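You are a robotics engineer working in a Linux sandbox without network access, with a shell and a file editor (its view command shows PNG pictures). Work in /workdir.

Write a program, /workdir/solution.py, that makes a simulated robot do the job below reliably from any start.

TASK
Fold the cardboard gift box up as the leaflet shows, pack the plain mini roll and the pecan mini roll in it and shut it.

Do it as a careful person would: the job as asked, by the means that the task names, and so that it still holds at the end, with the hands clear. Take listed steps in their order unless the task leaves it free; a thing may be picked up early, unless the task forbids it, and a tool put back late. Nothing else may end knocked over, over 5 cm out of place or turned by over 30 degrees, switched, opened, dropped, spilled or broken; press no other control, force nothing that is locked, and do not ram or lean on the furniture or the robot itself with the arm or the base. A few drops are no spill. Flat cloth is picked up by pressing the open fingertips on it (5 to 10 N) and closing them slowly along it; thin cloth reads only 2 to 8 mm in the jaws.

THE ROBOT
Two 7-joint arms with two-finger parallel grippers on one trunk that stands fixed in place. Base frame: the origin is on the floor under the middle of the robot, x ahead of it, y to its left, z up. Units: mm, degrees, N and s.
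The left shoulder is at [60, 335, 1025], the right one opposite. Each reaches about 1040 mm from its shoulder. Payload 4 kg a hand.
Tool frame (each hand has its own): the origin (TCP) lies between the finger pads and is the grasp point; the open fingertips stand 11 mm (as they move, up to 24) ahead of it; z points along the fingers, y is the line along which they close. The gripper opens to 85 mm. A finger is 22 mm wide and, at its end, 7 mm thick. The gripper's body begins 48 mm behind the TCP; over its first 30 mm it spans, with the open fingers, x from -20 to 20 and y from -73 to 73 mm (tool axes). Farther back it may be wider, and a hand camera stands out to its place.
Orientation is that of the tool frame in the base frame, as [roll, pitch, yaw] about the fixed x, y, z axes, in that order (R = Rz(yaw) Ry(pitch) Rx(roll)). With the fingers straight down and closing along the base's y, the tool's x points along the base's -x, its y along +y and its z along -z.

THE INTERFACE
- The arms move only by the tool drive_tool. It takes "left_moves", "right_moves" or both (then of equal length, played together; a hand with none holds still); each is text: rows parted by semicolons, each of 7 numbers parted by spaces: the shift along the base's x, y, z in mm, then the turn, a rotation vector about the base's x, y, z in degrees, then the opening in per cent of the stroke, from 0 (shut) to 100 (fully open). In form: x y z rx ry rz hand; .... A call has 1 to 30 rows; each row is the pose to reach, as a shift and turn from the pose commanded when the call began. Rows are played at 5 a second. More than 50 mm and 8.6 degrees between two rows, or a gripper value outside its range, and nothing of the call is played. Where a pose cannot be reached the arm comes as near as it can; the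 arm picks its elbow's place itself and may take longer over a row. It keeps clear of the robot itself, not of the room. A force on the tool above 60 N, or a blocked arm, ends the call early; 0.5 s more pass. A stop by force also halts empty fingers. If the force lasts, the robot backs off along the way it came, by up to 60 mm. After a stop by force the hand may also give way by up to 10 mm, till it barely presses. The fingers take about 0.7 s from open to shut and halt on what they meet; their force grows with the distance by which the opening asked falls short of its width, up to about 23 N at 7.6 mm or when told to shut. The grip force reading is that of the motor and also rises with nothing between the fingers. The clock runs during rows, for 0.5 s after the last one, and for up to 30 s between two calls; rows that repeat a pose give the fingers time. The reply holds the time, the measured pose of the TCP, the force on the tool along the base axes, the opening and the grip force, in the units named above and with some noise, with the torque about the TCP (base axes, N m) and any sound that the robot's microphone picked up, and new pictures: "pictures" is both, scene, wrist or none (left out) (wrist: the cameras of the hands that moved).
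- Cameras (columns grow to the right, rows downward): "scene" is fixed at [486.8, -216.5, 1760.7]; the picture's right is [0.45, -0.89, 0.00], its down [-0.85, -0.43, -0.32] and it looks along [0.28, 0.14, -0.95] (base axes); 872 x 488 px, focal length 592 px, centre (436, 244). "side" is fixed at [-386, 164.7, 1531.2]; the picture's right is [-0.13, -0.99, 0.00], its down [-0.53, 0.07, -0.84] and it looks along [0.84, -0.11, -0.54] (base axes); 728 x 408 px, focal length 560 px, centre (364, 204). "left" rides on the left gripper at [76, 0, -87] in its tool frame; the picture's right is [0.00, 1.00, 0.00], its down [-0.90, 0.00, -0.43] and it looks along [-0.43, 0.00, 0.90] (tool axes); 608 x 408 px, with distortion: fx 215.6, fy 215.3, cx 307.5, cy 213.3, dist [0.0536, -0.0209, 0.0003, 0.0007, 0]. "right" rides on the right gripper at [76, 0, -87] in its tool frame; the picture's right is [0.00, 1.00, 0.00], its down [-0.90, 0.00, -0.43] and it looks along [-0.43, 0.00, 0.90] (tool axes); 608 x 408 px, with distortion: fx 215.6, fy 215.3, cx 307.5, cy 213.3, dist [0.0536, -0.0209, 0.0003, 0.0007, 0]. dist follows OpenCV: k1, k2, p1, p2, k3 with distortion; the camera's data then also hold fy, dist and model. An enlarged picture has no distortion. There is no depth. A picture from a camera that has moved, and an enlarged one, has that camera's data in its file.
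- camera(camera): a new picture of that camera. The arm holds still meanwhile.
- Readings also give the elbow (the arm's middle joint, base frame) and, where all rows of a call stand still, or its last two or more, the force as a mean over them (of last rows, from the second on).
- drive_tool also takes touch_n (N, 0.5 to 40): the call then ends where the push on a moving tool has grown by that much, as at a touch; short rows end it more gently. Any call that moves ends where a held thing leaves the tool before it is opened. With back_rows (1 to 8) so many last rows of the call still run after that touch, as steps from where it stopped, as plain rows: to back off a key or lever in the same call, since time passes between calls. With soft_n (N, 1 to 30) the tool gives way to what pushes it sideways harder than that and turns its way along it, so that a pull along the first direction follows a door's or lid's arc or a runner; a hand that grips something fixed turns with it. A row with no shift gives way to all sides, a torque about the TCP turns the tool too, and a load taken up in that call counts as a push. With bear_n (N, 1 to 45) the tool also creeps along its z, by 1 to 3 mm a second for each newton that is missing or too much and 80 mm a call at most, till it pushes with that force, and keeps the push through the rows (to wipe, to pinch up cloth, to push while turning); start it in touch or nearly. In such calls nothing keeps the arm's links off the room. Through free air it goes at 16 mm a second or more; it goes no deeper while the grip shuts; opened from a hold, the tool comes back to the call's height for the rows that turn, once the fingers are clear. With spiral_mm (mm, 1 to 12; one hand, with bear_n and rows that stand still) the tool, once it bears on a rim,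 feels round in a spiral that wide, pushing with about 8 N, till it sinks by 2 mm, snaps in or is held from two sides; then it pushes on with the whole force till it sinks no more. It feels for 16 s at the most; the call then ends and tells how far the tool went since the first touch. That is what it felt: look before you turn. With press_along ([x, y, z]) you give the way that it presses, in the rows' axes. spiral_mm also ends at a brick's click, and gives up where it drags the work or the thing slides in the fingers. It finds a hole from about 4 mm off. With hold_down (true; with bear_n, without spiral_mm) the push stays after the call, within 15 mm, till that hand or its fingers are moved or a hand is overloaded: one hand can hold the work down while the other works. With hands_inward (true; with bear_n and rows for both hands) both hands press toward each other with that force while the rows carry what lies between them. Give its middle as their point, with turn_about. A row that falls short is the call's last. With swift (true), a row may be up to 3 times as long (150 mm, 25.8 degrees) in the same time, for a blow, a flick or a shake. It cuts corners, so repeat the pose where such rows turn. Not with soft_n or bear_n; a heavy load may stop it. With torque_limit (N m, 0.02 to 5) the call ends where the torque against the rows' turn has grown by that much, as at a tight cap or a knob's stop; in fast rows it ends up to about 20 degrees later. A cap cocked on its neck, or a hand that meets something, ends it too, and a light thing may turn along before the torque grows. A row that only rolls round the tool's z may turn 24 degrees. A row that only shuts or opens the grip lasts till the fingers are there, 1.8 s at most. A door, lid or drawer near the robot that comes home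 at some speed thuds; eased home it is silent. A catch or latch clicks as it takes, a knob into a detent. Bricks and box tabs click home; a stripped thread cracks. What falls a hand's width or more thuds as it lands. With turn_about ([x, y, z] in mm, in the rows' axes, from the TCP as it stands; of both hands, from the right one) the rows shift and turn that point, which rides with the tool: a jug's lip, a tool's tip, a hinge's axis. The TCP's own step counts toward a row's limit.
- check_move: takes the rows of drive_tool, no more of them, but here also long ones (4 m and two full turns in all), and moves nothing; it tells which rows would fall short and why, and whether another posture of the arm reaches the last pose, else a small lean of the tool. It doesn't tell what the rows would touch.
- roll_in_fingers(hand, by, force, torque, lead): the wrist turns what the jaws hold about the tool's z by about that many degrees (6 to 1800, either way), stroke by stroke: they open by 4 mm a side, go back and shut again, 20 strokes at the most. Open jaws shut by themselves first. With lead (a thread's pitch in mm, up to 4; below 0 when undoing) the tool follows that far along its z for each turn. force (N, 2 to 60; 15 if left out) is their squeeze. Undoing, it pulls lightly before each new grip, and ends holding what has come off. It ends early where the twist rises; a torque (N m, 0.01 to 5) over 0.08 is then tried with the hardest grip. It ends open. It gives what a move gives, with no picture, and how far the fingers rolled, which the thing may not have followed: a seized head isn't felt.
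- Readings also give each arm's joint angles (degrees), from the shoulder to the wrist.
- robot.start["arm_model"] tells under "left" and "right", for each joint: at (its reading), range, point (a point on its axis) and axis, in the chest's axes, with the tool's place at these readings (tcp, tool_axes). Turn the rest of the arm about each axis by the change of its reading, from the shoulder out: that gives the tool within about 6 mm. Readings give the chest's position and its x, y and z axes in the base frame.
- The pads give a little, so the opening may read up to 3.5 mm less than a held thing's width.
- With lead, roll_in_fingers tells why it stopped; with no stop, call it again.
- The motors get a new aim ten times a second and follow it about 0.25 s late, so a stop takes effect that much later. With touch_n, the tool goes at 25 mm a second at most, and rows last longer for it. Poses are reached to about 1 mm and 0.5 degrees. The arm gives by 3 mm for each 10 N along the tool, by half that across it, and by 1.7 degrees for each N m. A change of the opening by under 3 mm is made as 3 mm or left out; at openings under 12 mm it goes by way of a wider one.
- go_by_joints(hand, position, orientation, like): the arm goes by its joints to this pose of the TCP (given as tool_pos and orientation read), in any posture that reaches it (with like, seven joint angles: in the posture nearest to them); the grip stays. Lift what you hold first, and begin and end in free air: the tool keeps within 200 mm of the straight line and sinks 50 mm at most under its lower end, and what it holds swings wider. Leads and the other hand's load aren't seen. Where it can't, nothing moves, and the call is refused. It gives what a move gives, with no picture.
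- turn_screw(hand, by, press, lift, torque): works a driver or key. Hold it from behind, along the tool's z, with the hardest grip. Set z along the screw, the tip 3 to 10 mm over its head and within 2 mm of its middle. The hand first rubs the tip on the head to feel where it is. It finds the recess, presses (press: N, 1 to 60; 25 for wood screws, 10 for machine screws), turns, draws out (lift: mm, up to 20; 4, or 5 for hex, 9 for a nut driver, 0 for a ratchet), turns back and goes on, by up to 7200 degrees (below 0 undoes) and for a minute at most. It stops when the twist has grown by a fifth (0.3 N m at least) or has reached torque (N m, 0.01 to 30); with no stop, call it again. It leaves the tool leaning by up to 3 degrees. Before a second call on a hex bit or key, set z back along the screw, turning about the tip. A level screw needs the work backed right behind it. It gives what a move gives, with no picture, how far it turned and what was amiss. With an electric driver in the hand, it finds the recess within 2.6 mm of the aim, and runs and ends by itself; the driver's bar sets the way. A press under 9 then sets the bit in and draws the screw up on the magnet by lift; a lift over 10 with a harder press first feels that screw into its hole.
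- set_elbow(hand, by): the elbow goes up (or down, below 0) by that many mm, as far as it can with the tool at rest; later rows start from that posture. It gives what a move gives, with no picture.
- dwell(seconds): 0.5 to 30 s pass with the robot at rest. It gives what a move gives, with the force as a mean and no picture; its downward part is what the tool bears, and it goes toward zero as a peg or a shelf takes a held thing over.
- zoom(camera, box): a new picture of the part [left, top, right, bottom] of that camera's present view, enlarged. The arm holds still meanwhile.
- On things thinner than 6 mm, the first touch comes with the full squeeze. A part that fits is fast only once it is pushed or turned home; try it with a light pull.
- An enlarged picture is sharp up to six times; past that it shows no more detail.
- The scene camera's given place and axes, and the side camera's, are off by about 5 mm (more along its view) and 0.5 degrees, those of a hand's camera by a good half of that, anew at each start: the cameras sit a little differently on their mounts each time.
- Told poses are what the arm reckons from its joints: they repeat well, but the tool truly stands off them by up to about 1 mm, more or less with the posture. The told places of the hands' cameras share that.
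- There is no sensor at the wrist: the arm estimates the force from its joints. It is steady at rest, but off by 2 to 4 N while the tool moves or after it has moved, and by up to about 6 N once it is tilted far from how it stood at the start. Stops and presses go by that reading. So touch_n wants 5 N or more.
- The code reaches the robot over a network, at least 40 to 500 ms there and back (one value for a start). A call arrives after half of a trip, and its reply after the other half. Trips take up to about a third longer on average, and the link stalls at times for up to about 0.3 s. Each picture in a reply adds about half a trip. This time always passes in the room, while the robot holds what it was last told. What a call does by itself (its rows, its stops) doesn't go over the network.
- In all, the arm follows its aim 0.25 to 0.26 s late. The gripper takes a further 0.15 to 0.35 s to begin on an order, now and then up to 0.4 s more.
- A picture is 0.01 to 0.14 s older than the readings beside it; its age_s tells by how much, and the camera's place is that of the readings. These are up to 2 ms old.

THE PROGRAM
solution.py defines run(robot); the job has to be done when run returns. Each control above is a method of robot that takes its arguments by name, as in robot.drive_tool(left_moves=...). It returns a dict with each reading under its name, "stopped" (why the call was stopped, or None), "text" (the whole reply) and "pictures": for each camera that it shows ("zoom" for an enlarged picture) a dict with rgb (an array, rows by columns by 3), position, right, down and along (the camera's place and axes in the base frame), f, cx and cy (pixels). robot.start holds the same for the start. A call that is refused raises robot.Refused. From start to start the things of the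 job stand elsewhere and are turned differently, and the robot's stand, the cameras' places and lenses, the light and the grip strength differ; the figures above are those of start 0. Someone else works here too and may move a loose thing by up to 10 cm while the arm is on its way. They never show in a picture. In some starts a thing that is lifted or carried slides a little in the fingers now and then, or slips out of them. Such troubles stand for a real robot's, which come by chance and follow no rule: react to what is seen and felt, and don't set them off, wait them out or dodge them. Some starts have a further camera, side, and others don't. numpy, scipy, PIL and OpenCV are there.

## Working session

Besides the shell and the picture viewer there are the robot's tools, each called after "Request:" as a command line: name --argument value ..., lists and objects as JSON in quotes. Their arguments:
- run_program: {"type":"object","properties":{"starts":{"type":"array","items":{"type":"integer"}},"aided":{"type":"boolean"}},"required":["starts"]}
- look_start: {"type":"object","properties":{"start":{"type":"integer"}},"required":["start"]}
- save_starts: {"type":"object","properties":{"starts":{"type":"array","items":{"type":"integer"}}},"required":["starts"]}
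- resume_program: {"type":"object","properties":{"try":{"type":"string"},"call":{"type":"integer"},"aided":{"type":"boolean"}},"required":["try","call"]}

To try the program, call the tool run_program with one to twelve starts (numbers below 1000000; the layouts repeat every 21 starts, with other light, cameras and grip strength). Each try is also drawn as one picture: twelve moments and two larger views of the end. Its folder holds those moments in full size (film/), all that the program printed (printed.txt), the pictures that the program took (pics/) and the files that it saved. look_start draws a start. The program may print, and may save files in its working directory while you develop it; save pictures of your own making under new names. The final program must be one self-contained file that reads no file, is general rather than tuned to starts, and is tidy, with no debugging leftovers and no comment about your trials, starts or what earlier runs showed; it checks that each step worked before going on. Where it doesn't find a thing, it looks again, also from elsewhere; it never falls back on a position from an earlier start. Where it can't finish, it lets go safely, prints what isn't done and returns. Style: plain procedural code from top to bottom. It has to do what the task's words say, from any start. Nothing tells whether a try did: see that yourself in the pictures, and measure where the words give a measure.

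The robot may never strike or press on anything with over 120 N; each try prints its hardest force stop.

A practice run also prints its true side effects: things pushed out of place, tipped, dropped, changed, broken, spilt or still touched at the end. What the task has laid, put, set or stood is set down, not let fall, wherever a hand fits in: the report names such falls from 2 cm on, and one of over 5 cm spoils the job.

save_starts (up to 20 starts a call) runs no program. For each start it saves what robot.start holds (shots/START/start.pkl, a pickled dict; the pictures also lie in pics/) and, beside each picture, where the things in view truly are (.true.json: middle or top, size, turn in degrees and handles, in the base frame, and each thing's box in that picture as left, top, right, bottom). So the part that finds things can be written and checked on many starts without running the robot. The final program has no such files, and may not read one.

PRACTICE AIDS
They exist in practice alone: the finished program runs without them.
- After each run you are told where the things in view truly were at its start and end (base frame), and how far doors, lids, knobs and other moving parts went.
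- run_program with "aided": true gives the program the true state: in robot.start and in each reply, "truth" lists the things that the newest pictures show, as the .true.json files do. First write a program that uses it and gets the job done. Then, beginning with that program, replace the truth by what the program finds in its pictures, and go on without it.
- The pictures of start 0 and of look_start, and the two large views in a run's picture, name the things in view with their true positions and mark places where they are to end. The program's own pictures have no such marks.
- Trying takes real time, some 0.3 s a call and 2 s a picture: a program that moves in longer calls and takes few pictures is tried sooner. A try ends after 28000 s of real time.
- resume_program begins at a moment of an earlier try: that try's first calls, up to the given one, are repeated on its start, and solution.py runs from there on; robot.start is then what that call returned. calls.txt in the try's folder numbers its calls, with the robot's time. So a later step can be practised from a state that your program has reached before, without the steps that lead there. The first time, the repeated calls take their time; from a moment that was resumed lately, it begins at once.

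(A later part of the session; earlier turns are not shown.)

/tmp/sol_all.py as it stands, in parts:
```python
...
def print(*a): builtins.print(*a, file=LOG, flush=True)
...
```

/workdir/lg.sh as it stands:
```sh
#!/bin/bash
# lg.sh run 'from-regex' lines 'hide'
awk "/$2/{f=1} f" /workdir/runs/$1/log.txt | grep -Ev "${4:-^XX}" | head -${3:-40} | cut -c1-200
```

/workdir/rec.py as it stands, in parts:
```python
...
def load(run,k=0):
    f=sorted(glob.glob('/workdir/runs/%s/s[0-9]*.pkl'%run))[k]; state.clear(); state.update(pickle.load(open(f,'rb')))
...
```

View /tmp/sheet.png

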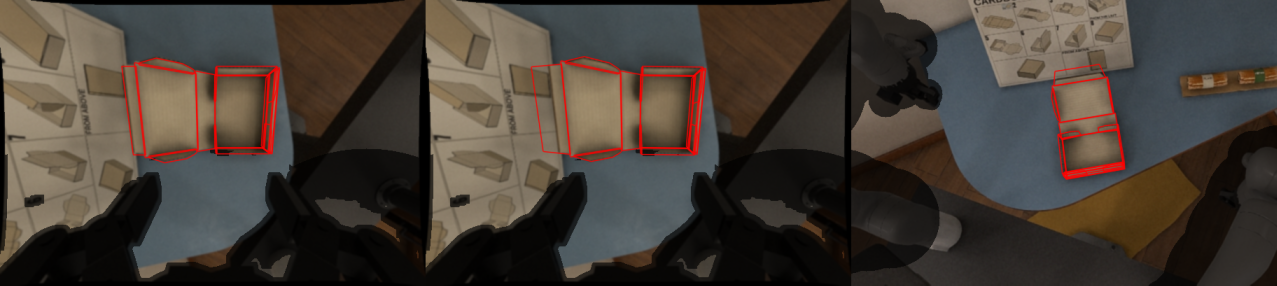

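```bash
cd /workdir; for n in 22 27 30; do echo -- $n; ./lg.sh 087_start$n '^press' 7 'glance' | sed '/^SEEN/q' | sed 's/e\[[^]]*\] //g'; done; echo; ./lg.sh 087_start30 'pack the plain' 60 'glance|holder|^=='| sed 's/e\[[^]]*\] //g'
```

```text
-- 22
press #349 | l[ 64. -50.  78.] F[-4.2  7.9 27.7] w0.0 | r[-39. -56.  44.] F[ 0.2 -0.2 -1.1] w13.7 | box[-1.  2.  2.] y0 t1 WT=73 IW=100 FW=89 LS=88
    heard: click, click
shut #353 | l[ 65. -50.  76.] F[-0.6  7.7 23.8] w0.0 | r[-39. -56.  43.] F[-12.2 -10.1  46.2] w9.8 | box[1. 3. 2.] y0 t1 WT=91 FW=90 IW=90 RS=89
loose #355 | l[ 65. -52.  76.] F[-0.8  5.3 22.7] w0.0 | r[-39. -56.  43.] F[-2.1  1.2 -0.6] w13.3 | box[2. 3. 4.] y0 t2 BW=-1
SEEN #367 [453.  27.  -2.] [ 0.9 -1.7 -0.3] RS 84/89 FW 90/89 WT 86/90 IW 94/89
-- 27
press #368 | r[ 64. -56.  78.] F[ 8.   3.8 18.9] w0.0 | l[-41. -58.  46.] F[-0.4  0.3  1.6] w13.7 | box[-0. -0.  2.] y0 t1 WT=72 IW=101 FW=89 RS=88
    heard: click, click
shut #372 | r[ 63. -55.  76.] F[ 4.5  4.8 15.8] w0.0 | l[-42. -57.  41.] F[ 8.3 -9.9 33.7] w9.6 | box[0. 1. 2.] y-1 t0 WT=81 FW=90 LS=89
loose #374 | r[ 63. -57.  77.] F[ 4.   3.4 15.8] w0.0 | l[-42. -58.  40.] F[1.6 1.  2.2] w13.7 | box[-1. -0.  3.] y-1 t2 IW=98
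SEEN #386 [ 625.    3. -165.] [-0.  -0.5  0. ] FW 90/90 WT 86/81 IW 94/98
-- 30
press #343 | l[-61. -52.  77.] F[-1.3  2.4 26.6] w0.0 | r[ 38. -56.  41.] F[ 1.8 -1.9  1.7] w13.7 | box[0. 0. 1.] y0 t0 WT=72 IW=101 FW=89 LS=88
    STOP stopped in row 1 (right hand): the held thing left the tool; the commanded pose is now the measured 
    heard: click, click
shut #348 | l[-61. -49.  75.] F[ 0.5  4.  24. ] w0.0 | r[ 39. -56.  39.] F[ -4.3 -11.8  44.2] w9.6 | box[-0.  1.  2.] y0 t0 WT=92 FW=90 IW=89 LS=90 RS=90
loose #350 | l[-61. -51.  75.] F[-0.5  2.8 25.2] w0.0 | r[ 38. -57.  38.] F[0.3 1.6 3. ] w13.2 | box[-0.  1.  2.] y0 t1 BW=-1
SEEN #360 [495. -97. -44.] [0.2 1.3 0.2] RS 85/90 FW 90/89 WT 86/91 IW 94/88

  find plain [ 694. -736.  148.] 767.0 [-0.5 -2.1  0.   0.   0. ]
DIRECT right 0.0 (0, 15, 0)
PLAN 2.2 [2.2 0. ] right [650.   0.] 90 slide
SEEN #553 [650.  -2.  90.] [-0.7 -0.5  0.2] 
PLAN 0.0 [0. 0.] right [650.  -2.] 90 
  check plain [-0.7 -1.6  0.   0.   0. ]
    STOP stopped in row 3 (right hand): the held thing left the tool; the commanded pose is now the measured 
   grip 37.2 37.6 0.4666666666666666 [ 0.1 -0.4  0.7]
   grip 36.2 34.8 1.5 [0.7 0.9 2.7]
    STOP stopped in row 3 (right hand): the held thing left the tool; the commanded pose is now the measured 
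   lifted 1.633333333333333
   carried 0.03333333333333333
Could not pack the plain roll: the plain roll slipped out.
SEEN #595 [650.  -2.  90.] [-0.6 -0.2  0.2] 
  find plain [ 666. -713.  144.] 767.0 [ 0.2 -1.1  0.  -0.5  0. ]
DIRECT right 0.0 (0, 15, 0)
PLAN 0.0 [0. 0.] right [650.  -2.] 90 
  check plain [-0.4 -0.3  0.   3.   0. ]
   grip 37.2 37.6 0.7000000000000001 [-0.2  1.4  0.8]
   grip 36.2 36.8 0.7666666666666666 [1.1 0.9 1.4]
   grip 35.2 34.0 1.8 [ 2.5 -0.1  0.6]
   lifted 2.1666666666666665
   carried 1.8333333333333333
    STOP stopped in row 2 (right hand): the held thing left the tool; the commanded pose is now the measured 
   down 34.4 [0.5 0.4 3.4]
SEEN #648 [650.   0.  90.] [ 1.4 -0.1 -0.1]  ('plain', array([-1., 37.,  1.]))
  find pecan [ 554. -649.  148.] 767.0 [ 0.1 -1.1  0.  -0.5  0. ]
DIRECT right 0.0 (0, 0, 0)
PLAN 2.2 [2.2 0. ] right [600.   0.] 90 slide
SEEN #682 [600.  -1.  90.] [-1.  -0.1  0.2] BW 31/32 ('plain', array([-1., 37., -0.]))
PLAN 0.0 [0. 0.] right [600.  -1.] 90 
  check pecan [-1.7 -1.1  0.  -1.   0. ]
   grip 37.2 36.8 3.033333333333333 [ 0.3 -0.7  2.6]
   lifted 2.3666666666666667
   carried 2.4
   down 36.8 [1.8 0.2 2. ]
SEEN #718 [601.  -1.  90.] [-0.8 -0.1  0. ]  ('plain', array([-2., 37.,  0.])) ('pecan', array([  2., -18.,  -1.]))
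PLAN 2.5 [2.4 0.  0. ] right [600.   0.] 150 slide
SEEN #735 [600.   1. 150.] [ 0.6 -2.  -0.1]  ('plain', array([-1., 37., -0.])) ('pecan', array([ -0., -18.,  -1.]))
PLAN 0.0 [0. 0. 0.] right [600.   1.] 150 
stroke #750 | r[-30. 161. 115.] F[-0.8 -0.8  1.5] w61.9 | box[-2.  2.  1.] y0 t0
stroke #751 | r[-30. 111. 157.] F[-0.7  1.4  2.5] w61.9 | box[-2.  2.  1.] y0 t0 LID=3 BW=61
stroke #752 | r[-30.  53. 174.] F[-0.8  0.6  1.4] w61.9 | box[-2.  2.  1.] y0 t0 LID=5 RBE=89 LBE=89 BW=82
stroke #753 | r[-30.  34. 175.] F[-0.5  1.5  1.9] w61.9 | box[-2.  2.  1.] y0 t0 BW=88
stroke #754 | r[-30.   2. 168.] F[-1.1  2.   3.8] w62.4 | box[-2.  2.  2.] y0 t0 LID=23 BW=90
stroke #755 | r[-30. -23. 154.] F[-1.   3.1  2.7] w62.4 | box[-2.  2.  2.] y0 t0 LID=41
stroke #756 | r[-30. -10. 153.] F[-1.5  1.8  1.6] w38.4 | box[-2.  2.  2.] y0 t1
stroke #757 | r[-30. -24. 149.] F[0.4 4.4 9.2] w39.1 | box[-2.  2.  3.] y0 t2 FL=62 RBE=91
stroke #758 | r[-31. -27. 147.] F[ 1.1  4.5 12.1] w38.4 | box[-2.  2.  4.] y0 t2 FL=70 RW=80 LBE=90
stroke #759 | r[-31. -26. 138.] F[-1.4 -0.7 15.2] w53.2 | box[-2.  2.  1.] y0 t0
stroke #760 | r[-30. -19. 123.] F[-0.5 -2.6  9.7] w66.0 | box[-2.  2.  1.] y0 t0 FL=63
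stroke #761 | r[-30. -17. 118.] F[-0.  -2.3 21.5] w68.0 | box[-2.  2.  1.] y0 t0 FL=69
stroke #762 | r[-30. -15. 114.] F[ 0.9 -2.8 27.5] w68.8 | box[-2.  2.  1.] y0 t0 FL=75 RBE=90
Could not shut the lid: the lid sticks.
SEEN #775 [602.   7. 155.] [-0.6 -1.2  0.2] BW 43/47 LID 25/21 ('plain', array([-2., 37., -0.])) ('pecan', array([ -1., -18.,  -1.]))
PLAN 0.5 [0.  0.  0.5] right [602.   7.] 155 
stroke #789 | r[-30. 104. 158.] F[1.2 0.9 0.3] w61.9 | box[-2.  3.  1.] y0 t0 FL=58 LID=21 RBE=88 LBE=87 BW=50
stroke #790 | r[-30.  75. 170.] F[-0.7  1.1  1.7] w61.9 | box[-2.  3.  1.] y0 t0 LID=23 BW=61
stroke #791 | r[-30.  44. 175.] F[-0.6  0.7  0.8] w61.9 | box[-2.  3.  1.] y0 t0 LID=26 LBE=88 BW=71
stroke #792 | r[-31.  34. 176.] F[0.4 2.5 2.5] w61.9 | box[-2.  3.  1.] y0 t0 BW=75
```

```bash
cd /workdir; grep -h "^peak" runs/087_start{22,27,30}/log.txt | sed 's/| box.* t[0-9]*//' | cut -c1-190; grep -n "" runs/087_start30/calls.txt | sed -n '566,582p' | cut -c1-150; cat runs/082_start17/log.txt | cut -c1-140 | head -14;  cat runs/071_start32/log.txt | cut -c1-140 | head -24; python - <<'E'
import pickle,glob
for f in glob.glob('/workdir/runs/087_start30/v056*.pkl')+glob.glob('/workdir/runs/087_start30/v061*.pkl'):
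    d=pickle.load(open(f,'rb')); print(f[-15:],d['tag'],[ (n,t['size'],t['centre']) for n,t in d['truth'].items() if 'roll' in n])
E
```

```text
peak #427 | r[-75.  42. 136.] e[-3.2 -4.3 -1.1] F[-5.1 -3.1  1.9] w0.0 | l[  6.  63. 167.] e[6.  1.3 0.3] F[6.  4.6 2.4] w3.1  LW=148 LID=9 BW=80
peak #481 | r[ 75.  45. 138.] e[ 3.3 -1.   0.4] F[ 3.7 -4.2 -0.4] w0.0 | l[ -2.  64. 165.] e[-1.9  2.8 -1.4] F[-6.6  3.6  0.3] w2.7  RW=156 LID=9 BW=78
peak #462 | l[-75.  45. 137.] e[-3.3 -1.1 -0.2] F[-3.8 -4.1 -0.1] w0.0 | r[  1.  63. 168.] e[0.8 1.9 0.9] F[5.1 1.4 4.6] w3.3  LW=165 LID=12 BW=78
peak #514 | r[ 74.  45. 136.] e[ 2.6 -1.6 -0.9] F[ 3.  -4.   2.6] w0.0 | l[ -2.  64. 168.] e[-2.3  1.9  1.4] F[-4.   1.2  3.9] w3.3  RW=164 LID=12 BW=77
peak #421 | l[-73.  44. 136.] e[-1.9 -2.3 -1.1] F[-3.7 -2.9 -0.4] w0.0 | r[  2.  64. 167.] e[2.1 2.1 0.6] F[3.1 1.6 3.2] w2.9  LW=160 LID=13 BW=77
peak #480 | l[ 77.  42. 137.] e[ 5.6 -4.4 -0.6] F[ 5.8 -4.7 -1.8] w0.0 | r[ -5.  61. 168.] e[-4.8 -1.1  0.9] F[-4.4  3.3  4.7] w3.1  RW=156 LID=11 BW=79
566:566 1124.2 s dwell
567:567 1125.5 s drive_tool
568:568 1126.8 s drive_tool
569:569 1128.1 s drive_tool
570:570 1129.3 s dwell
571:571 1130.5 s dwell
572:572 1131.8 s dwell
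573:573 1133.0 s drive_tool
574:574 1134.2 s dwell
575:575 1135.4 s dwell
576:576 1136.6 s dwell
577:577 1139.3 s drive_tool
578:578 1142.1 s drive_tool
579:579 1144.8 s drive_tool
580:580 1145.9 s drive_tool
581:581 1146.1 s camera
582:582 1146.5 s camera
   roll plain [844.0, -72.0, 767.0] -60.0 0
   roll pecan [923.0, -211.0, 767.0] -60.0 0
left [(0, 1.7, 0.0, 24.9), (85, 1.9, 85.3, 0.2), (50, 1.5, 50.5, 0.1), (46, 1.4, 46.4, 0.1), (42, 1.3, 42.4, 0.1), (38.3, 1.4, 38.3, 0.1), (
right [(0, 2.1, 0.0, 27.9), (85, 1.9, 85.3, 0.0), (50, 1.6, 50.5, 0.0), (46, 1.1, 46.4, 0.1), (42, 1.1, 42.4, 0.0), (38.3, 1.4, 38.3, 0.1), 
   roll plain [844.0, -72.0, 767.0] -60.0 0
plain 38.3 (37.3, 1.2, 1.7) 0 up (37.3, 1.9) [844.0, -72.0, 776.0]
plain 37.5 (37.5, 1.5, 1.3) 0 up (37.5, 1.6) [844.0, -72.0, 777.0]
plain 38.3 (38.1, 1.5, 1.5) 0 up (38.1, 1.5) [844.0, -72.0, 776.0]
plain 37.5 (37.3, 2.0, 2.4) 0 up (37.3, 1.6) [844.0, -72.0, 776.0]
plain 38.3 (38.3, 1.1, 0.9) 0 up (38.3, 1.1) [844.0, -73.0, 776.0]
plain 37.5 (35.9, 2.9, 3.1) 0 up (35.9, 2.8) [844.0, -72.0, 776.0]
plain 38.3 (38.3, 1.0, 1.1) 0 up (38.3, 1.2) [844.0, -73.0, 776.0]
plain 37.5 (37.3, 2.2, 2.7) 0 up (36.7, 1.5) [844.0, -73.0, 776.0]
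   roll pecan [923.0, -211.0, 767.0] -60.0 0
plain 30 15 0 [(44.4, 0.0, -1), (41.1, 0.4, -1), (37.7, 1.5, 1), (35.9, 3.1, 3)] (array([ 0.6, -0.6, 19.6]), 2, -6.0) UP 3.0 [ 0.9 -1.  20.4
     after [402.0, -620.0, 767.0] 0 -6.0
plain 40 15 0 [(44.4, 0.0, 2), (40.7, 0.4, 1), (38.5, 1.6, 2), (35.1, 3.9, 3)] (array([ 0.7, -0.6, 23.1]), 3, -7.0) UP 4.1 [ 0.2 -0.3 22.8] 
     after [401.0, -623.0, 767.0] 0 -7.0
    STOP stopped in row 5 (right hand): the held thing left the tool; the commanded pose is now the measured 
plain 50 15 0 [(44.0, 0.0, -2), (41.1, 0.1, -1), (37.7, 1.4, -1), (35.5, 2.7, 0)] (array([-1.9, -0.8, 28.5]), 1, -7.0) UP 0.4 [-9.6  6.9 42.
     after [403.0, -633.0, 767.0] 0 -3.0
    STOP stopped in row 1 (right hand): the held thing left the tool; the commanded pose is now the measured 
    STOP stopped in row 3 (right hand): the held thing left the tool; the commanded pose is now the measured 
plain 25 40 22 [(44.8, 1.5, 2), (43.3, 0.2, 2), (40.7, 2.1, 3), (38.1, 4.0, 3)] (array([-0.6, -0.5, 22.9]), 3, 8.0) UP 1.6 [ 5.6  0.6 27.7] 
     after [404.0, -636.0, 767.0] 0 19.0
pecan 0 45 0 [(44.4, 0.0, 0), (40.7, 0.5, -1), (38.5, 1.5, 0), (35.5, 3.9, -1)] (array([-2.7, -0.5, 20.4]), 0, -6.0) UP 4.2 [-1.8  0.  20.3]
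     after [562.0, -635.0, 767.0] 0 -6.0
    STOP stopped in row 3 (right hand): the held thing left the tool; the commanded pose is now the measured 
    STOP stopped in row 2 (right hand): the held thing left the tool; the commanded pose is now the measured 
pecan 45 30 0 [(44.0, 0.0, 0), (41.1, 0.1, 1), (37.7, 0.3, 1), (34.0, 9.3, 2)] (array([ 2.8,  0.5, 28.1]), 2, -7.0) UP 0.6 [ 9.5 -9.  42.8] 
     after [565.0, -627.0, 767.0] 1 -11.0
    STOP stopped in row 3 (right hand): the held thing left the tool; the commanded pose is now the measured 
pecan 55 0 0 [(40.7, 0.0, -1), (37.7, 0.4, 1), (35.1, 0.1, 0), (31.4, 0.8, 2)] (array([ 0.5, -2.2, 32.1]), 0, -11.0) UP 0.3 [-0.1 12.6 41.9]
     after [563.0, -638.0, 766.0] 1 -11.0
    STOP stopped in row 3 (right hand): the held thing left the tool; the commanded pose is now the measured 
pecan 0 50 -25 [(43.7, 0.5, 0), (38.5, 2.1, 0), (36.6, 0.1, 0), (34.4, 1.4, 0)] (array([-5.2,  0.2, 20.7]), 1, -36.0) UP 1.6 [-5.6  0.  20.9
     after [566.0, -640.0, 766.0] 1 -36.0
```

```bash
cd /workdir; ls runs/087_start30/v*.pkl | sed 's/.*\/v//;s/.pkl//' | awk -F_ '$1>530 && $1<720' | tr '\n' ' '; sed -n '554,566p' runs/087_start30/calls.txt | tr '\n' ';'; echo; python - <<'E'
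import pickle,glob
for f in sorted(glob.glob('/workdir/runs/087_start30/v0[567]*.pkl')):
    d=pickle.load(open(f,'rb'))
    if d['tag'] in('check_roll',): print(f[-15:],d['tag'],[{k:v for k,v in t.items() if k not in('name','box')} for n,t in d['truth'].items() if 'roll' in n], d['reply']['right_tool_pos'],d['reply']['right_orientation'])
E
ls src | tail -12 | tr '\n' ' '; for r in 072_start17 072_start38 074_start17 076_start17; do echo $r; grep -v "   roll" runs/$r/log.txt | head -5 | cut -c1-170; done
```

```text
0534_right 0539_left 0540_scene 0550_scene 0553_left 0558_right 0581_right 0582_scene 0592_scene 0595_left 0598_scene 0601_right 0603_right 0632_right 0633_scene 0645_scene 0648_right 0651_scene 0652_side 0654_right 0656_left 0659_right 0662_right 0667_left 0668_scene 0679_scene 0682_left 0686_right 0702_right 0703_scene 0715_scene 0718_left 554 1104.7 s drive_tool;555 1106.6 s drive_tool;556 1110.0 s drive_tool;557 1112.1 s drive_tool;558 1112.3 s camera;559 1113.5 s drive_tool;560 1115.2 s drive_tool;561 1117.3 s drive_tool;562 1118.6 s drive_tool;563 1120.5 s drive_tool;564 1121.7 s dwell;565 1123.0 s dwell;566 1124.2 s dwell;
v0558_right.pkl check_roll [{'centre': [692.0, -737.0, 767.0], 'size': [125.0, 42.0, 38.0], 'yaw': 148.0, 'tilt': 0, 'foot_top_z': [748.0, 786.0]}, {'centre': [557.0, -652.0, 767.0], 'size': [125.0, 42.0, 38.0], 'yaw': 148.0, 'tilt': 0, 'foot_top_z': [748.0, 786.0]}] [690.2, -734.2, 854.5] [180.0, -15.2, -32.0]
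v0603_right.pkl check_roll [{'centre': [666.0, -714.0, 767.0], 'size': [125.0, 42.0, 38.0], 'yaw': 144.0, 'tilt': 0, 'foot_top_z': [748.0, 786.0]}, {'centre': [555.0, -651.0, 767.0], 'size': [125.0, 42.0, 38.0], 'yaw': 148.0, 'tilt': 0, 'foot_top_z': [748.0, 786.0]}] [663.9, -711.2, 854.4] [-180.0, -15.1, -36.6]
v0686_right.pkl check_roll [{'centre': [565.0, -3.0, 762.0], 'size': [125.0, 42.0, 38.0], 'yaw': -90.0, 'tilt': 0, 'foot_top_z': [743.0, 781.0]}, {'centre': [554.0, -650.0, 767.0], 'size': [125.0, 42.0, 38.0], 'yaw': 148.0, 'tilt': 0, 'foot_top_z': [748.0, 786.0]}] [554.8, -649.8, 851.7] [-179.9, 0.5, -32.4]
e39.py e4.py e40.py e41.py e5.py e6.py e7.py e8.py e9.py xfold.py xkin.py xlib.py 072_start17
left 2.25 [ 0.5  0.2 -0.9]
    STOP stopped in row 3 (left hand): the held thing left the tool; the commanded pose is now the measured o
    STOP stopped in row 3 (left hand): the held thing left the tool; the commanded pose is now the measured o
    STOP stopped in row 3 (left hand): the held thing left the tool; the commanded pose is now the measured o
plain [(43.2, 0.0), (40.5, 0.2), (36.7, 1.6), (34.0, 0.5), (39.7, 0.2)]
072_start38
left 2.25 [ 0.5  0.2 -0.9]
plain [(43.2, 0.0), (40.8, 0.5), (37.2, 1.7), (34.8, 3.8), (33.3, 7.7)]
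right 3.625 [ 0.3  0.4 -0.9]
pecan [(43.2, 0.0), (40.5, 0.2), (37.2, 2.0), (34.8, 4.3), (32.7, 6.2)]
074_start17
076_start17
direct
    STOP stopped in row 6 (left hand): the held thing left the tool; the commanded pose is now the measured o
   36.5 (2.3, 37.3, 0.5) 37.3 0.6
direct
   36.5 (2.0, 36.5, 0.8) 36.5 0.6
```

```bash
cd /workdir; ls; wc -l lib/*.py solution.py; ls runs 2>/dev/null | tail -5
```

```text
all.sh
ed.py
fake.py
last.sh
lg.sh
lib
log.txt
mk.sh
my
old
pics
rec.py
runs
shots
solution.py
src
start0
sum.sh
t_cal.py
t_insp.py
t_model.py
t_roll.py
t_rollcol.py
t_rollpics.py
t_room.py
   349 lib/a_base.py
    71 lib/b_box.py
   219 lib/c_room.py
   386 lib/d_sight.py
   263 lib/e_plan.py
   258 lib/f_ops.py
   132 lib/g_rolls.py
    66 lib/h_main.py
    92 lib/x_dev.py
  1836 solution.py
  3672 total
086_start35
087_start22
087_start27
087_start30
087_start35
```

```bash
cd /workdir; cat lib/a_base.py lib/b_box.py
```

```text
import itertools
import re
from collections import Counter
from contextlib import suppress

import cv2
import numpy as np
from scipy.optimize import least_squares
from scipy.spatial import cKDTree
from scipy.spatial.transform import Rotation

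HANDS = ("left", "right")
OTHER = {"left": "right", "right": "left"}
X, Y, Z = np.eye(3)
TABLE = 740.0

# What is known of the robot and the room while the job runs.
state = {}


class Trouble(Exception):
    """A step cannot be carried out."""


# ---------------------------------------------------------------- poses (4 x 4 matrices)

def unit(vector):
    vector = np.asarray(vector, float)
    return vector / np.linalg.norm(vector)


def shift(x=0.0, y=0.0, z=0.0):
    pose = np.eye(4)
    pose[:3, 3] = x, y, z
    return pose


def turn(axis, degrees, about=(0, 0, 0)):
    pose = np.eye(4)
    pose[:3, :3] = cv2.Rodrigues(unit(axis) * np.radians(degrees))[0]
    pose[:3, 3] = about - pose[:3, :3] @ about
    return pose


def aim(point, along, across):
    """The pose at a point whose z runs along one direction and whose y runs across."""
    along = unit(along)
    across = unit(across - along * np.dot(across, along))
    pose = shift(*point)
    pose[:3, :3] = np.column_stack([np.cross(across, along), across, along])
    return pose


def carry(pose, points):
    """Points taken along by a pose, or by each of several."""
    origin = pose[..., :3, 3] if pose.ndim == 2 else pose[..., None, :3, 3]
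    return np.asarray(points, float) @ np.swapaxes(pose[..., :3, :3], -1, -2) + origin


def flat_pose(x, y, yaw):
    """The pose, or poses, of something that lies on the table."""
    x, y, yaw = np.broadcast_arrays(x, y, np.radians(yaw))
    pose = np.tile(shift(z=TABLE), (*x.shape, 1, 1))
    pose[..., 0, 0], pose[..., 0, 1], pose[..., 0, 3] = np.cos(yaw), -np.sin(yaw), x
    pose[..., 1, 0], pose[..., 1, 1], pose[..., 1, 3] = np.sin(yaw), np.cos(yaw), y
    return pose


def yaw_of(pose):
    return np.degrees(np.arctan2(pose[..., 1, 0], pose[..., 0, 0]))


def place_of(pose):
    return np.array([*pose[:2, 3], yaw_of(pose)])


def wrapped(degrees):
    return (degrees + 180) % 360 - 180


def turn_between(first, second):
    """The rotation vector, in degrees, that takes one pose to another."""
    return np.degrees(Rotation.from_matrix(second[:3, :3] @ first[:3, :3].T).as_rotvec())


def between(first, second, step=45.0, swing=8.0):
    """Poses on the straight way from one pose to another, without the first."""
    way, spin = second[:3, 3] - first[:3, 3], turn_between(first, second)
    count = int(max(1, np.ceil(np.linalg.norm(way) / step), np.ceil(np.linalg.norm(spin) / swing)))
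    parts = np.arange(1, count + 1)[:, None] / count
    poses = np.tile(first, (count, 1, 1))
    poses[:, :3, 3] += parts * way
    poses[:, :3, :3] = Rotation.from_rotvec(parts * np.radians(spin)).as_matrix() @ first[:3, :3]
    return list(poses)


# ---------------------------------------------------------------- the arms

UPPER_ARM, FOREARM, WRIST_TO_TCP = 420.8, 314.4, 309.5
SHOULDER = {"left": np.array([60.0, 335, 1025]), "right": np.array([60.0, -335, 1025])}
REACH = 724.0
STROKE = 85.0
PAD = 22.0
HALF_TURN = turn(Z, 180)
IMPOSSIBLE = 10.0

# Balls (x, y, z, radius in the tool frame) that cover a hand; the first six ride with the fingers.
HAND_BALLS = np.array([
    [0, 4, 8, 13], [0, -4, 8, 13], [0, 9, -20, 17], [0, -9, -20, 17], [0, 40, -56, 24], [0, -40, -56, 24],
    [0, 0, -62, 28], [0, 0, -98, 44], [0, 0, -138, 46], [0, 0, -180, 48], [0, 0, -225, 48],
    [0, 0, -270, 50], [0, 0, -310, 56], [79, 0, -97, 30], [45, 0, -118, 24], [63, 24, -152, 38],
    [63, -24, -152, 38], [-50, 0, -102, 24]], float)
BALL_TRAVEL = np.array([.5, -.5, .5, -.5, .17, -.17] + [0] * 12)
RADII = np.concatenate([HAND_BALLS[:, 3], [70] * 4, [85], [75] * 5])


def tip(opening):
    """How far the fingertips stand ahead of the TCP."""
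    return float(np.interp(opening, [0, 20, 40, 60, 70, 85], [24.3, 23.9, 22.0, 18.3, 15.8, 11.0]))


def posture(hand, poses):
    """With the elbow up: wrist, elbow, the wrist's distance, and the elbow's and wrist's angles."""
    wrist = poses[..., :3, 3] - WRIST_TO_TCP * poses[..., :3, 2]
    way = wrist - SHOULDER[hand]
    distance = np.linalg.norm(way, axis=-1, keepdims=True)
    way = way / distance
    span = np.clip(distance, 150, UPPER_ARM + FOREARM - 1)
    ahead = (UPPER_ARM ** 2 - FOREARM ** 2 + span ** 2) / (2 * span)
    side = np.cross(Z, way)
    side /= np.linalg.norm(side, axis=-1, keepdims=True)
    upper = ahead * way + np.sqrt(UPPER_ARM ** 2 - ahead ** 2) * np.cross(way, side)
    lower = (span * way - upper) / FOREARM
    local = np.stack([np.cross(side, lower), side, lower], -2) @ poses[..., :3, :3]
    angles = np.degrees([np.arccos(np.clip((upper * lower).sum(-1) / UPPER_ARM, -1, 1)),
                         np.arctan2(local[..., 1, 2], local[..., 0, 2]),
                         np.arccos(np.clip(local[..., 2, 2], -1, 1)),
                         np.arctan2(-local[..., 2, 1], local[..., 2, 0])])
    return wrist, SHOULDER[hand] + upper, distance[..., 0], angles


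def balls(hand, poses, opening=0.0, elbow=None):
    """For each pose, the centres of the balls that cover the whole arm."""
    wrist, raised = posture(hand, poses)[:2]
    wrist, elbow = wrist[..., None, :], (raised if elbow is None else elbow)[..., None, :]
    parts = np.arange(1, 6)[:, None] / 5
    return np.concatenate([carry(poses, HAND_BALLS[:, :3] + np.multiply.outer(opening, np.outer(BALL_TRAVEL, Y))),
                           wrist + parts * (elbow - wrist), elbow + parts * (SHOULDER[hand] - elbow)], -2)


def arm_gap(first, second):
    """The least room between each of the first balls' runs (last axes: pose, ball) and all the second."""
    radii = np.resize(RADII[:second.shape[-2]], second.size // 3)
    second = second.reshape(-1, 3)
    squares = (first ** 2).sum(-1)[..., None] + (second ** 2).sum(1) - 2 * first @ second.T
    return ((np.sqrt(np.maximum(squares, 0)) - radii).min(-1) - RADII[:first.shape[-2]]).min((-1, -2))


def block_gap(centres, block, radii=RADII):
    """The least room between each run of balls and a block, given as its pose and its two corners."""
    pose, low, high = block
    local = (centres - pose[:3, 3]) @ pose[:3, :3]
    outside = np.maximum(np.maximum(low - local, local - high), 0)
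    return (np.linalg.norm(outside, axis=-1) - radii).min((-1, -2))


def shortfall(spare):
    """The cost of a margin: nothing from 1 up, 10 and more once it is used up."""
    return np.where(spare >= 0, 3 * np.maximum(1 - spare, 0) ** 2, IMPOSSIBLE - spare)


def joint_strain(hand, runs, reach=REACH):
    """How near to its limits an arm comes in each run of poses."""
    distance, (elbow, twist, bend, roll) = posture(hand, runs)[2:]
    twist, roll = (abs(np.unwrap(angle, period=360)).max(-1) for angle in (twist, roll))
    return sum(map(shortfall, [(reach - distance.max(-1)) / 25, (140 - elbow.max(-1)) / 15, (150 - twist) / 30,
                               (116 - bend.max(-1)) / 12, (bend.min(-1) - 12) / 15, (174 - roll) / 20]))


def strain(hand, runs, opening=0.0, blocks=None, reach=REACH):
    """How badly an arm manages each run of poses in the room: below 1 with ease, from 10 on not at all."""
    runs = np.asarray(runs)
    centres = balls(hand, runs, opening)
    gap = np.min([block_gap(centres, block) for block in blocks or state["blocks"].values()], 0)
    height = (centres[..., 4:, 2] - RADII[4:]).min((-1, -2)) - TABLE
    return joint_strain(hand, runs, reach) + shortfall((gap - 10) / 30) + shortfall(height / 8)


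# ---------------------------------------------------------------- driving

def call(control, **arguments):
    reply = getattr(state["robot"], control)(**arguments)
    state["reply"].update(reply)
    state["clicks"] += sum(line.count("click") for line in reply["text"].splitlines() if line.startswith("heard"))
    return reply


def measured(hand):
    pose = shift(*state["reply"][hand + "_tool_pos"])
    pose[:3, :3] = Rotation.from_euler("xyz", state["reply"][hand + "_orientation"], degrees=True).as_matrix()
    return pose


def force(hand):
    return np.array(state["reply"][hand + "_contact_force"])


def width(hand):
    return state["reply"][hand + "_grip_width"]


def drive(paths, openings=None, step=45.0, swing=8.0, may_stop=False, **options):
    """Take one hand or both through poses, with one opening (mm) a hand or one for each pose."""
    rows = {}
    for hand, poses in paths.items():
        wanted = np.broadcast_to((openings or {}).get(hand, state["opening"][hand]), len(poses))
        last, rows[hand] = state["aim"][hand], []
        for pose, opening in zip(poses, wanted):
            rows[hand] += [(part, opening) for part in between(last, pose, step, swing)]
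            last = pose
    count, first = max(map(len, rows.values())), 0
    while first < count:
        moves = {}
        for hand in rows:
            start = state["aim"][hand]
            part = [rows[hand][min(i, len(rows[hand]) - 1)] for i in range(first, min(count, first + 30))]
            moves[hand + "_moves"] = ";".join(
                " ".join("%.2f" % n for n in (*(pose - start)[:3, 3], *turn_between(start, pose), opening / STROKE * 100))
                for pose, opening in part)
            state["aim"][hand], state["opening"][hand] = part[-1]
        reply = call("drive_tool", pictures="none", **moves, **options)
        short = "out of reach" in reply["text"]
        if reply["stopped"] or short or "bear_n" in options:
            for hand in rows:
                state["aim"][hand] = measured(hand)
        if reply["stopped"]:
            press_again(rows)
        brushed = re.match(r"stopped in row (\d+).*left the tool", reply["stopped"] or "")
        first += int(brushed[1]) if brushed else 30
        if brushed and not may_stop:
            continue
        if short or reply["stopped"] and not may_stop:
            raise Trouble("a move ended early: %s" % (reply["stopped"] or "out of reach"))
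        if reply["stopped"]:
            break
    return reply


def press_again(moved):
    """A stop takes the load off both hands: put it back on one that was standing still."""
    for hand in set(HANDS) - set(moved):
        wanted, state["aim"][hand] = state["aim"][hand], measured(hand)
        if np.linalg.norm((wanted - state["aim"][hand])[:3, 3]) > 3 and hand == state["holder"]:
            move(hand, wanted, step=5)


def move(hand, *poses, opening=None, **options):
    return drive({hand: poses}, None if opening is None else {hand: opening}, **options)


def grip(hand, opening):
    """Open or shut the fingers where the hand stands."""
    return move(hand, *[state["aim"][hand]] * 3, opening=opening)


def nudge(hand, way, **options):
    return move(hand, shift(*way) @ state["aim"][hand], **options)


def swing_over(hand, first, second):
    """Poses from one to another, rolled the way round that the wrist allows."""
    axis = np.cross(first[:3, 2], second[:3, 2]) + 1e-9 * X
    tilt = np.degrees(np.arccos(np.clip(first[:3, 2] @ second[:3, 2], -1, 1)))
    roll = yaw_of(np.linalg.inv(turn(axis, tilt) @ first) @ second)
    _, twist, bend, spin = posture(hand, np.array([first, second]))[3]
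    change = spin[1] - spin[0] + (twist[1] - twist[0]) * np.cos(np.radians(bend.mean()))
    roll += 360 * np.round((change - roll) / 360)
    way = second[:3, 3] - first[:3, 3]
    count = int(max(1, np.ceil(np.linalg.norm(way) / 42), np.ceil(np.hypot(tilt, roll) / 7.8)))
    poses = [turn(axis, tilt * k / count) @ first @ turn(Z, roll * k / count) for k in range(1, count + 1)]
    for k, pose in enumerate(poses, 1):
        pose[:3, 3] = first[:3, 3] + way * k / count
    return poses


def route(hand, goal, opening):
    """The best way through free air to a pose, and its cost."""
    start = state["aim"][hand]
    other = balls(OTHER[hand], state["aim"][OTHER[hand]], state["opening"][OTHER[hand]])
    blocks = obstacles()
    ends = balls(hand, np.array([start, goal]), opening)
    room = min(40.0, arm_gap(ends, other) - 5)
    floor = strain(hand, [[start], [goal]], opening, blocks).max()
    toward_shoulder = unit((SHOULDER[hand] - (start + goal)[:3, 3] / 2) * [1, 1, 0])
    sideways = np.cross(Z, toward_shoulder)
    best = (np.inf, None)
    for rise, back, aside in itertools.product((0, 70, 160, 260), (0, 100, 200), (0, 120, -120)):
        detour = rise * Z + back * toward_shoulder + aside * sideways
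        if np.linalg.norm(detour) / 200 > best[0]:
            continue
        stops = [start, shift(*detour) @ start, shift(*detour) @ goal, goal] if detour.any() else [start, goal]
        poses = [pose for leg in zip(stops, stops[1:]) for pose in swing_over(hand, *leg)]
        cost = np.linalg.norm(detour) / 200 + max(0, strain(hand, poses, opening, blocks) - floor)
        cost += shortfall((arm_gap(balls(hand, np.array(poses), opening), other) - room) / 40)
        if hand in state["loads"]:
            load = carry(np.array(poses) @ state["loads"][hand], ROLL_CORE)
            cost += shortfall((min(block_gap(load, block, 21) for block in blocks) - 4) / 12)
        best = min(best, (cost, poses), key=lambda entry: entry[0])
    return best


def travel(hand, goal, opening=None):
    """Go through free air to a pose, and keep the elbow up."""
    opening = state["opening"][hand] if opening is None else opening
    for _ in range(3):
        raise_elbow(hand)
        state["aim"][hand] = measured(hand)
        if abs(state["aim"][hand] - goal).max() < 1 and np.linalg.norm(turn_between(state["aim"][hand], goal)) < 1:
            return grip(hand, opening)
        cost, poses = route(hand, goal, max(opening, state["opening"][hand]))
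        if cost >= 3 and OTHER[hand] not in state["busy"]:
            state["busy"].add(hand)
            park(OTHER[hand])
            state["busy"].discard(hand)
            cost, poses = route(hand, goal, max(opening, state["opening"][hand]))
        if cost >= IMPOSSIBLE:
            break
        try:
            for first in range(0, len(poses), 10):
                move(hand, *poses[first:first + 10], opening=opening)
                raise_elbow(hand)
        except Trouble:
            continue
        state["aim"][hand] = measured(hand)
        return
    raise Trouble("no free way for the %s hand" % hand)


def raise_elbow(hand):
    lack = posture(hand, measured(hand))[1][2] - state["reply"][hand + "_elbow"][2]
    if lack > 8:
        call("set_elbow", hand=hand, by=float(lack))


def park(hand):
    """Take a hand out of the way, in front of its shoulder."""
    rest = aim(SHOULDER[hand] * [1, 1.17, 1] + (270, 0, 35), -Z, -Y)
    if np.linalg.norm((state["aim"][hand] - rest)[:3, 3]) > 5:
        travel(hand, rest)


# ---------------------------------------------------------------- the carton
# The box frame lies on the table under the middle of the base: x runs along the back wall, y towards the lid.

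CARD = 3.0


def mirrored(half):
    return half + [(-x, y) for x, y in reversed(half)]


# Each panel: the panel it hangs on, a point of its crease, the way it extends, and its outline in the flat blank.
PANELS = {
    "base": (None, None, None, mirrored([(84, -61.6), (84, 61.7)])),
    "front wall": ("base", (0, -61.6), -Y, mirrored([(85.5, -61.6), (85.5, -110.6)])),
    "wall top": ("front wall", (0, -110.6), -Y, mirrored([(82, -110.6), (82, -117.2)])),
    "inner wall": ("wall top", (0, -117.2), -Y, mirrored([(82, -117.2), (78.5, -164.7)])),
    "back wall": ("base", (0, 61.7), Y, mirrored([(84.5, 61.7), (84.5, 110.6)])),
    "lid": ("back wall", (0, 110.6), Y, mirrored([(80, 110.6), (80, 223.8)])),
    "flap": ("lid", (0, 223.8), Y, mirrored([(75, 223.8), (63.5, 264.8)])),
}
SIDES = {"left": -1, "right": 1}
for _name, _s in SIDES.items():
    PANELS[_name + " side"] = ("base", (84 * _s, 0), X * _s, [
        (x * _s, y) for x, y in [(84, -58.2), (133.3, -58.2), (133.3, 58.2), (84, 58.2)]])
    PANELS[_name + " front ear"] = (_name + " side", (109 * _s, -58.2), -Y, [
        (x * _s, y) for x, y in [(87, -58.2), (87, -118.4), (121, -118.4), (131.5, -98), (131.5, -58.2)]])
    PANELS[_name + " back ear"] = (_name + " side", (109 * _s, 58.2), Y, [
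        (x * _s, y) for x, y in [(87, 58.2), (87, 115.2), (121, 115.2), (131.5, 95.5), (131.5, 58.2)]])
    PANELS[_name + " wing"] = ("lid", (79.5 * _s, 170), X * _s, [
        (x * _s, y) for x, y in [(80, 118), (88, 119), (97.5, 124), (106, 135), (120.7, 159), (120.7, 201.5), (80, 217.5)]])
LID = ["back wall", "lid", "flap", "left wing", "right wing"]
TRAY = [name for name in PANELS if name not in LID]
MAST = {"mast": (np.eye(4), np.array([-100, -110, 0]), np.array([110, 110, 2000]))}


def fold(name):
    """How far a panel is known to be bent at its crease."""
    return state["folds"].get(name, 0)


def locked(folds):
    """Whether the front wall is rolled over the ears and holds the tray together."""
    return folds.get("front wall", 0) > 80 and folds.get("wall top", 0) > 60


def panel_pose(name, folds):
    """What takes a panel's points from the flat blank to their place in the box frame."""
    parent, crease, way, _ = PANELS[name]
    if parent is None:
        return np.eye(4)
    return panel_pose(parent, folds) @ turn(np.cross(way, Z), folds.get(name, 0), np.array([*crease, CARD / 2]))


def outline(name, folds, height=CARD / 2):
    return carry(panel_pose(name, folds), [(x, y, height) for x, y in PANELS[name][3]])


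def carton_blocks():
    """Two blocks that hold the carton as it is folded now: one round the tray and one round the lid."""
    parts = [np.concatenate([outline(name, state["folds"]) for name in names]) for names in (TRAY, LID)]
    return [(state["box"], corners.min(0) - [0, 0, 50], corners.max(0)) for corners in parts]


def carton_top():
    return max(high[2] for _, _, high in carton_blocks())


def obstacles():
    return [*state["blocks"].values(), *(carton_blocks() if "box" in state else ())]
```

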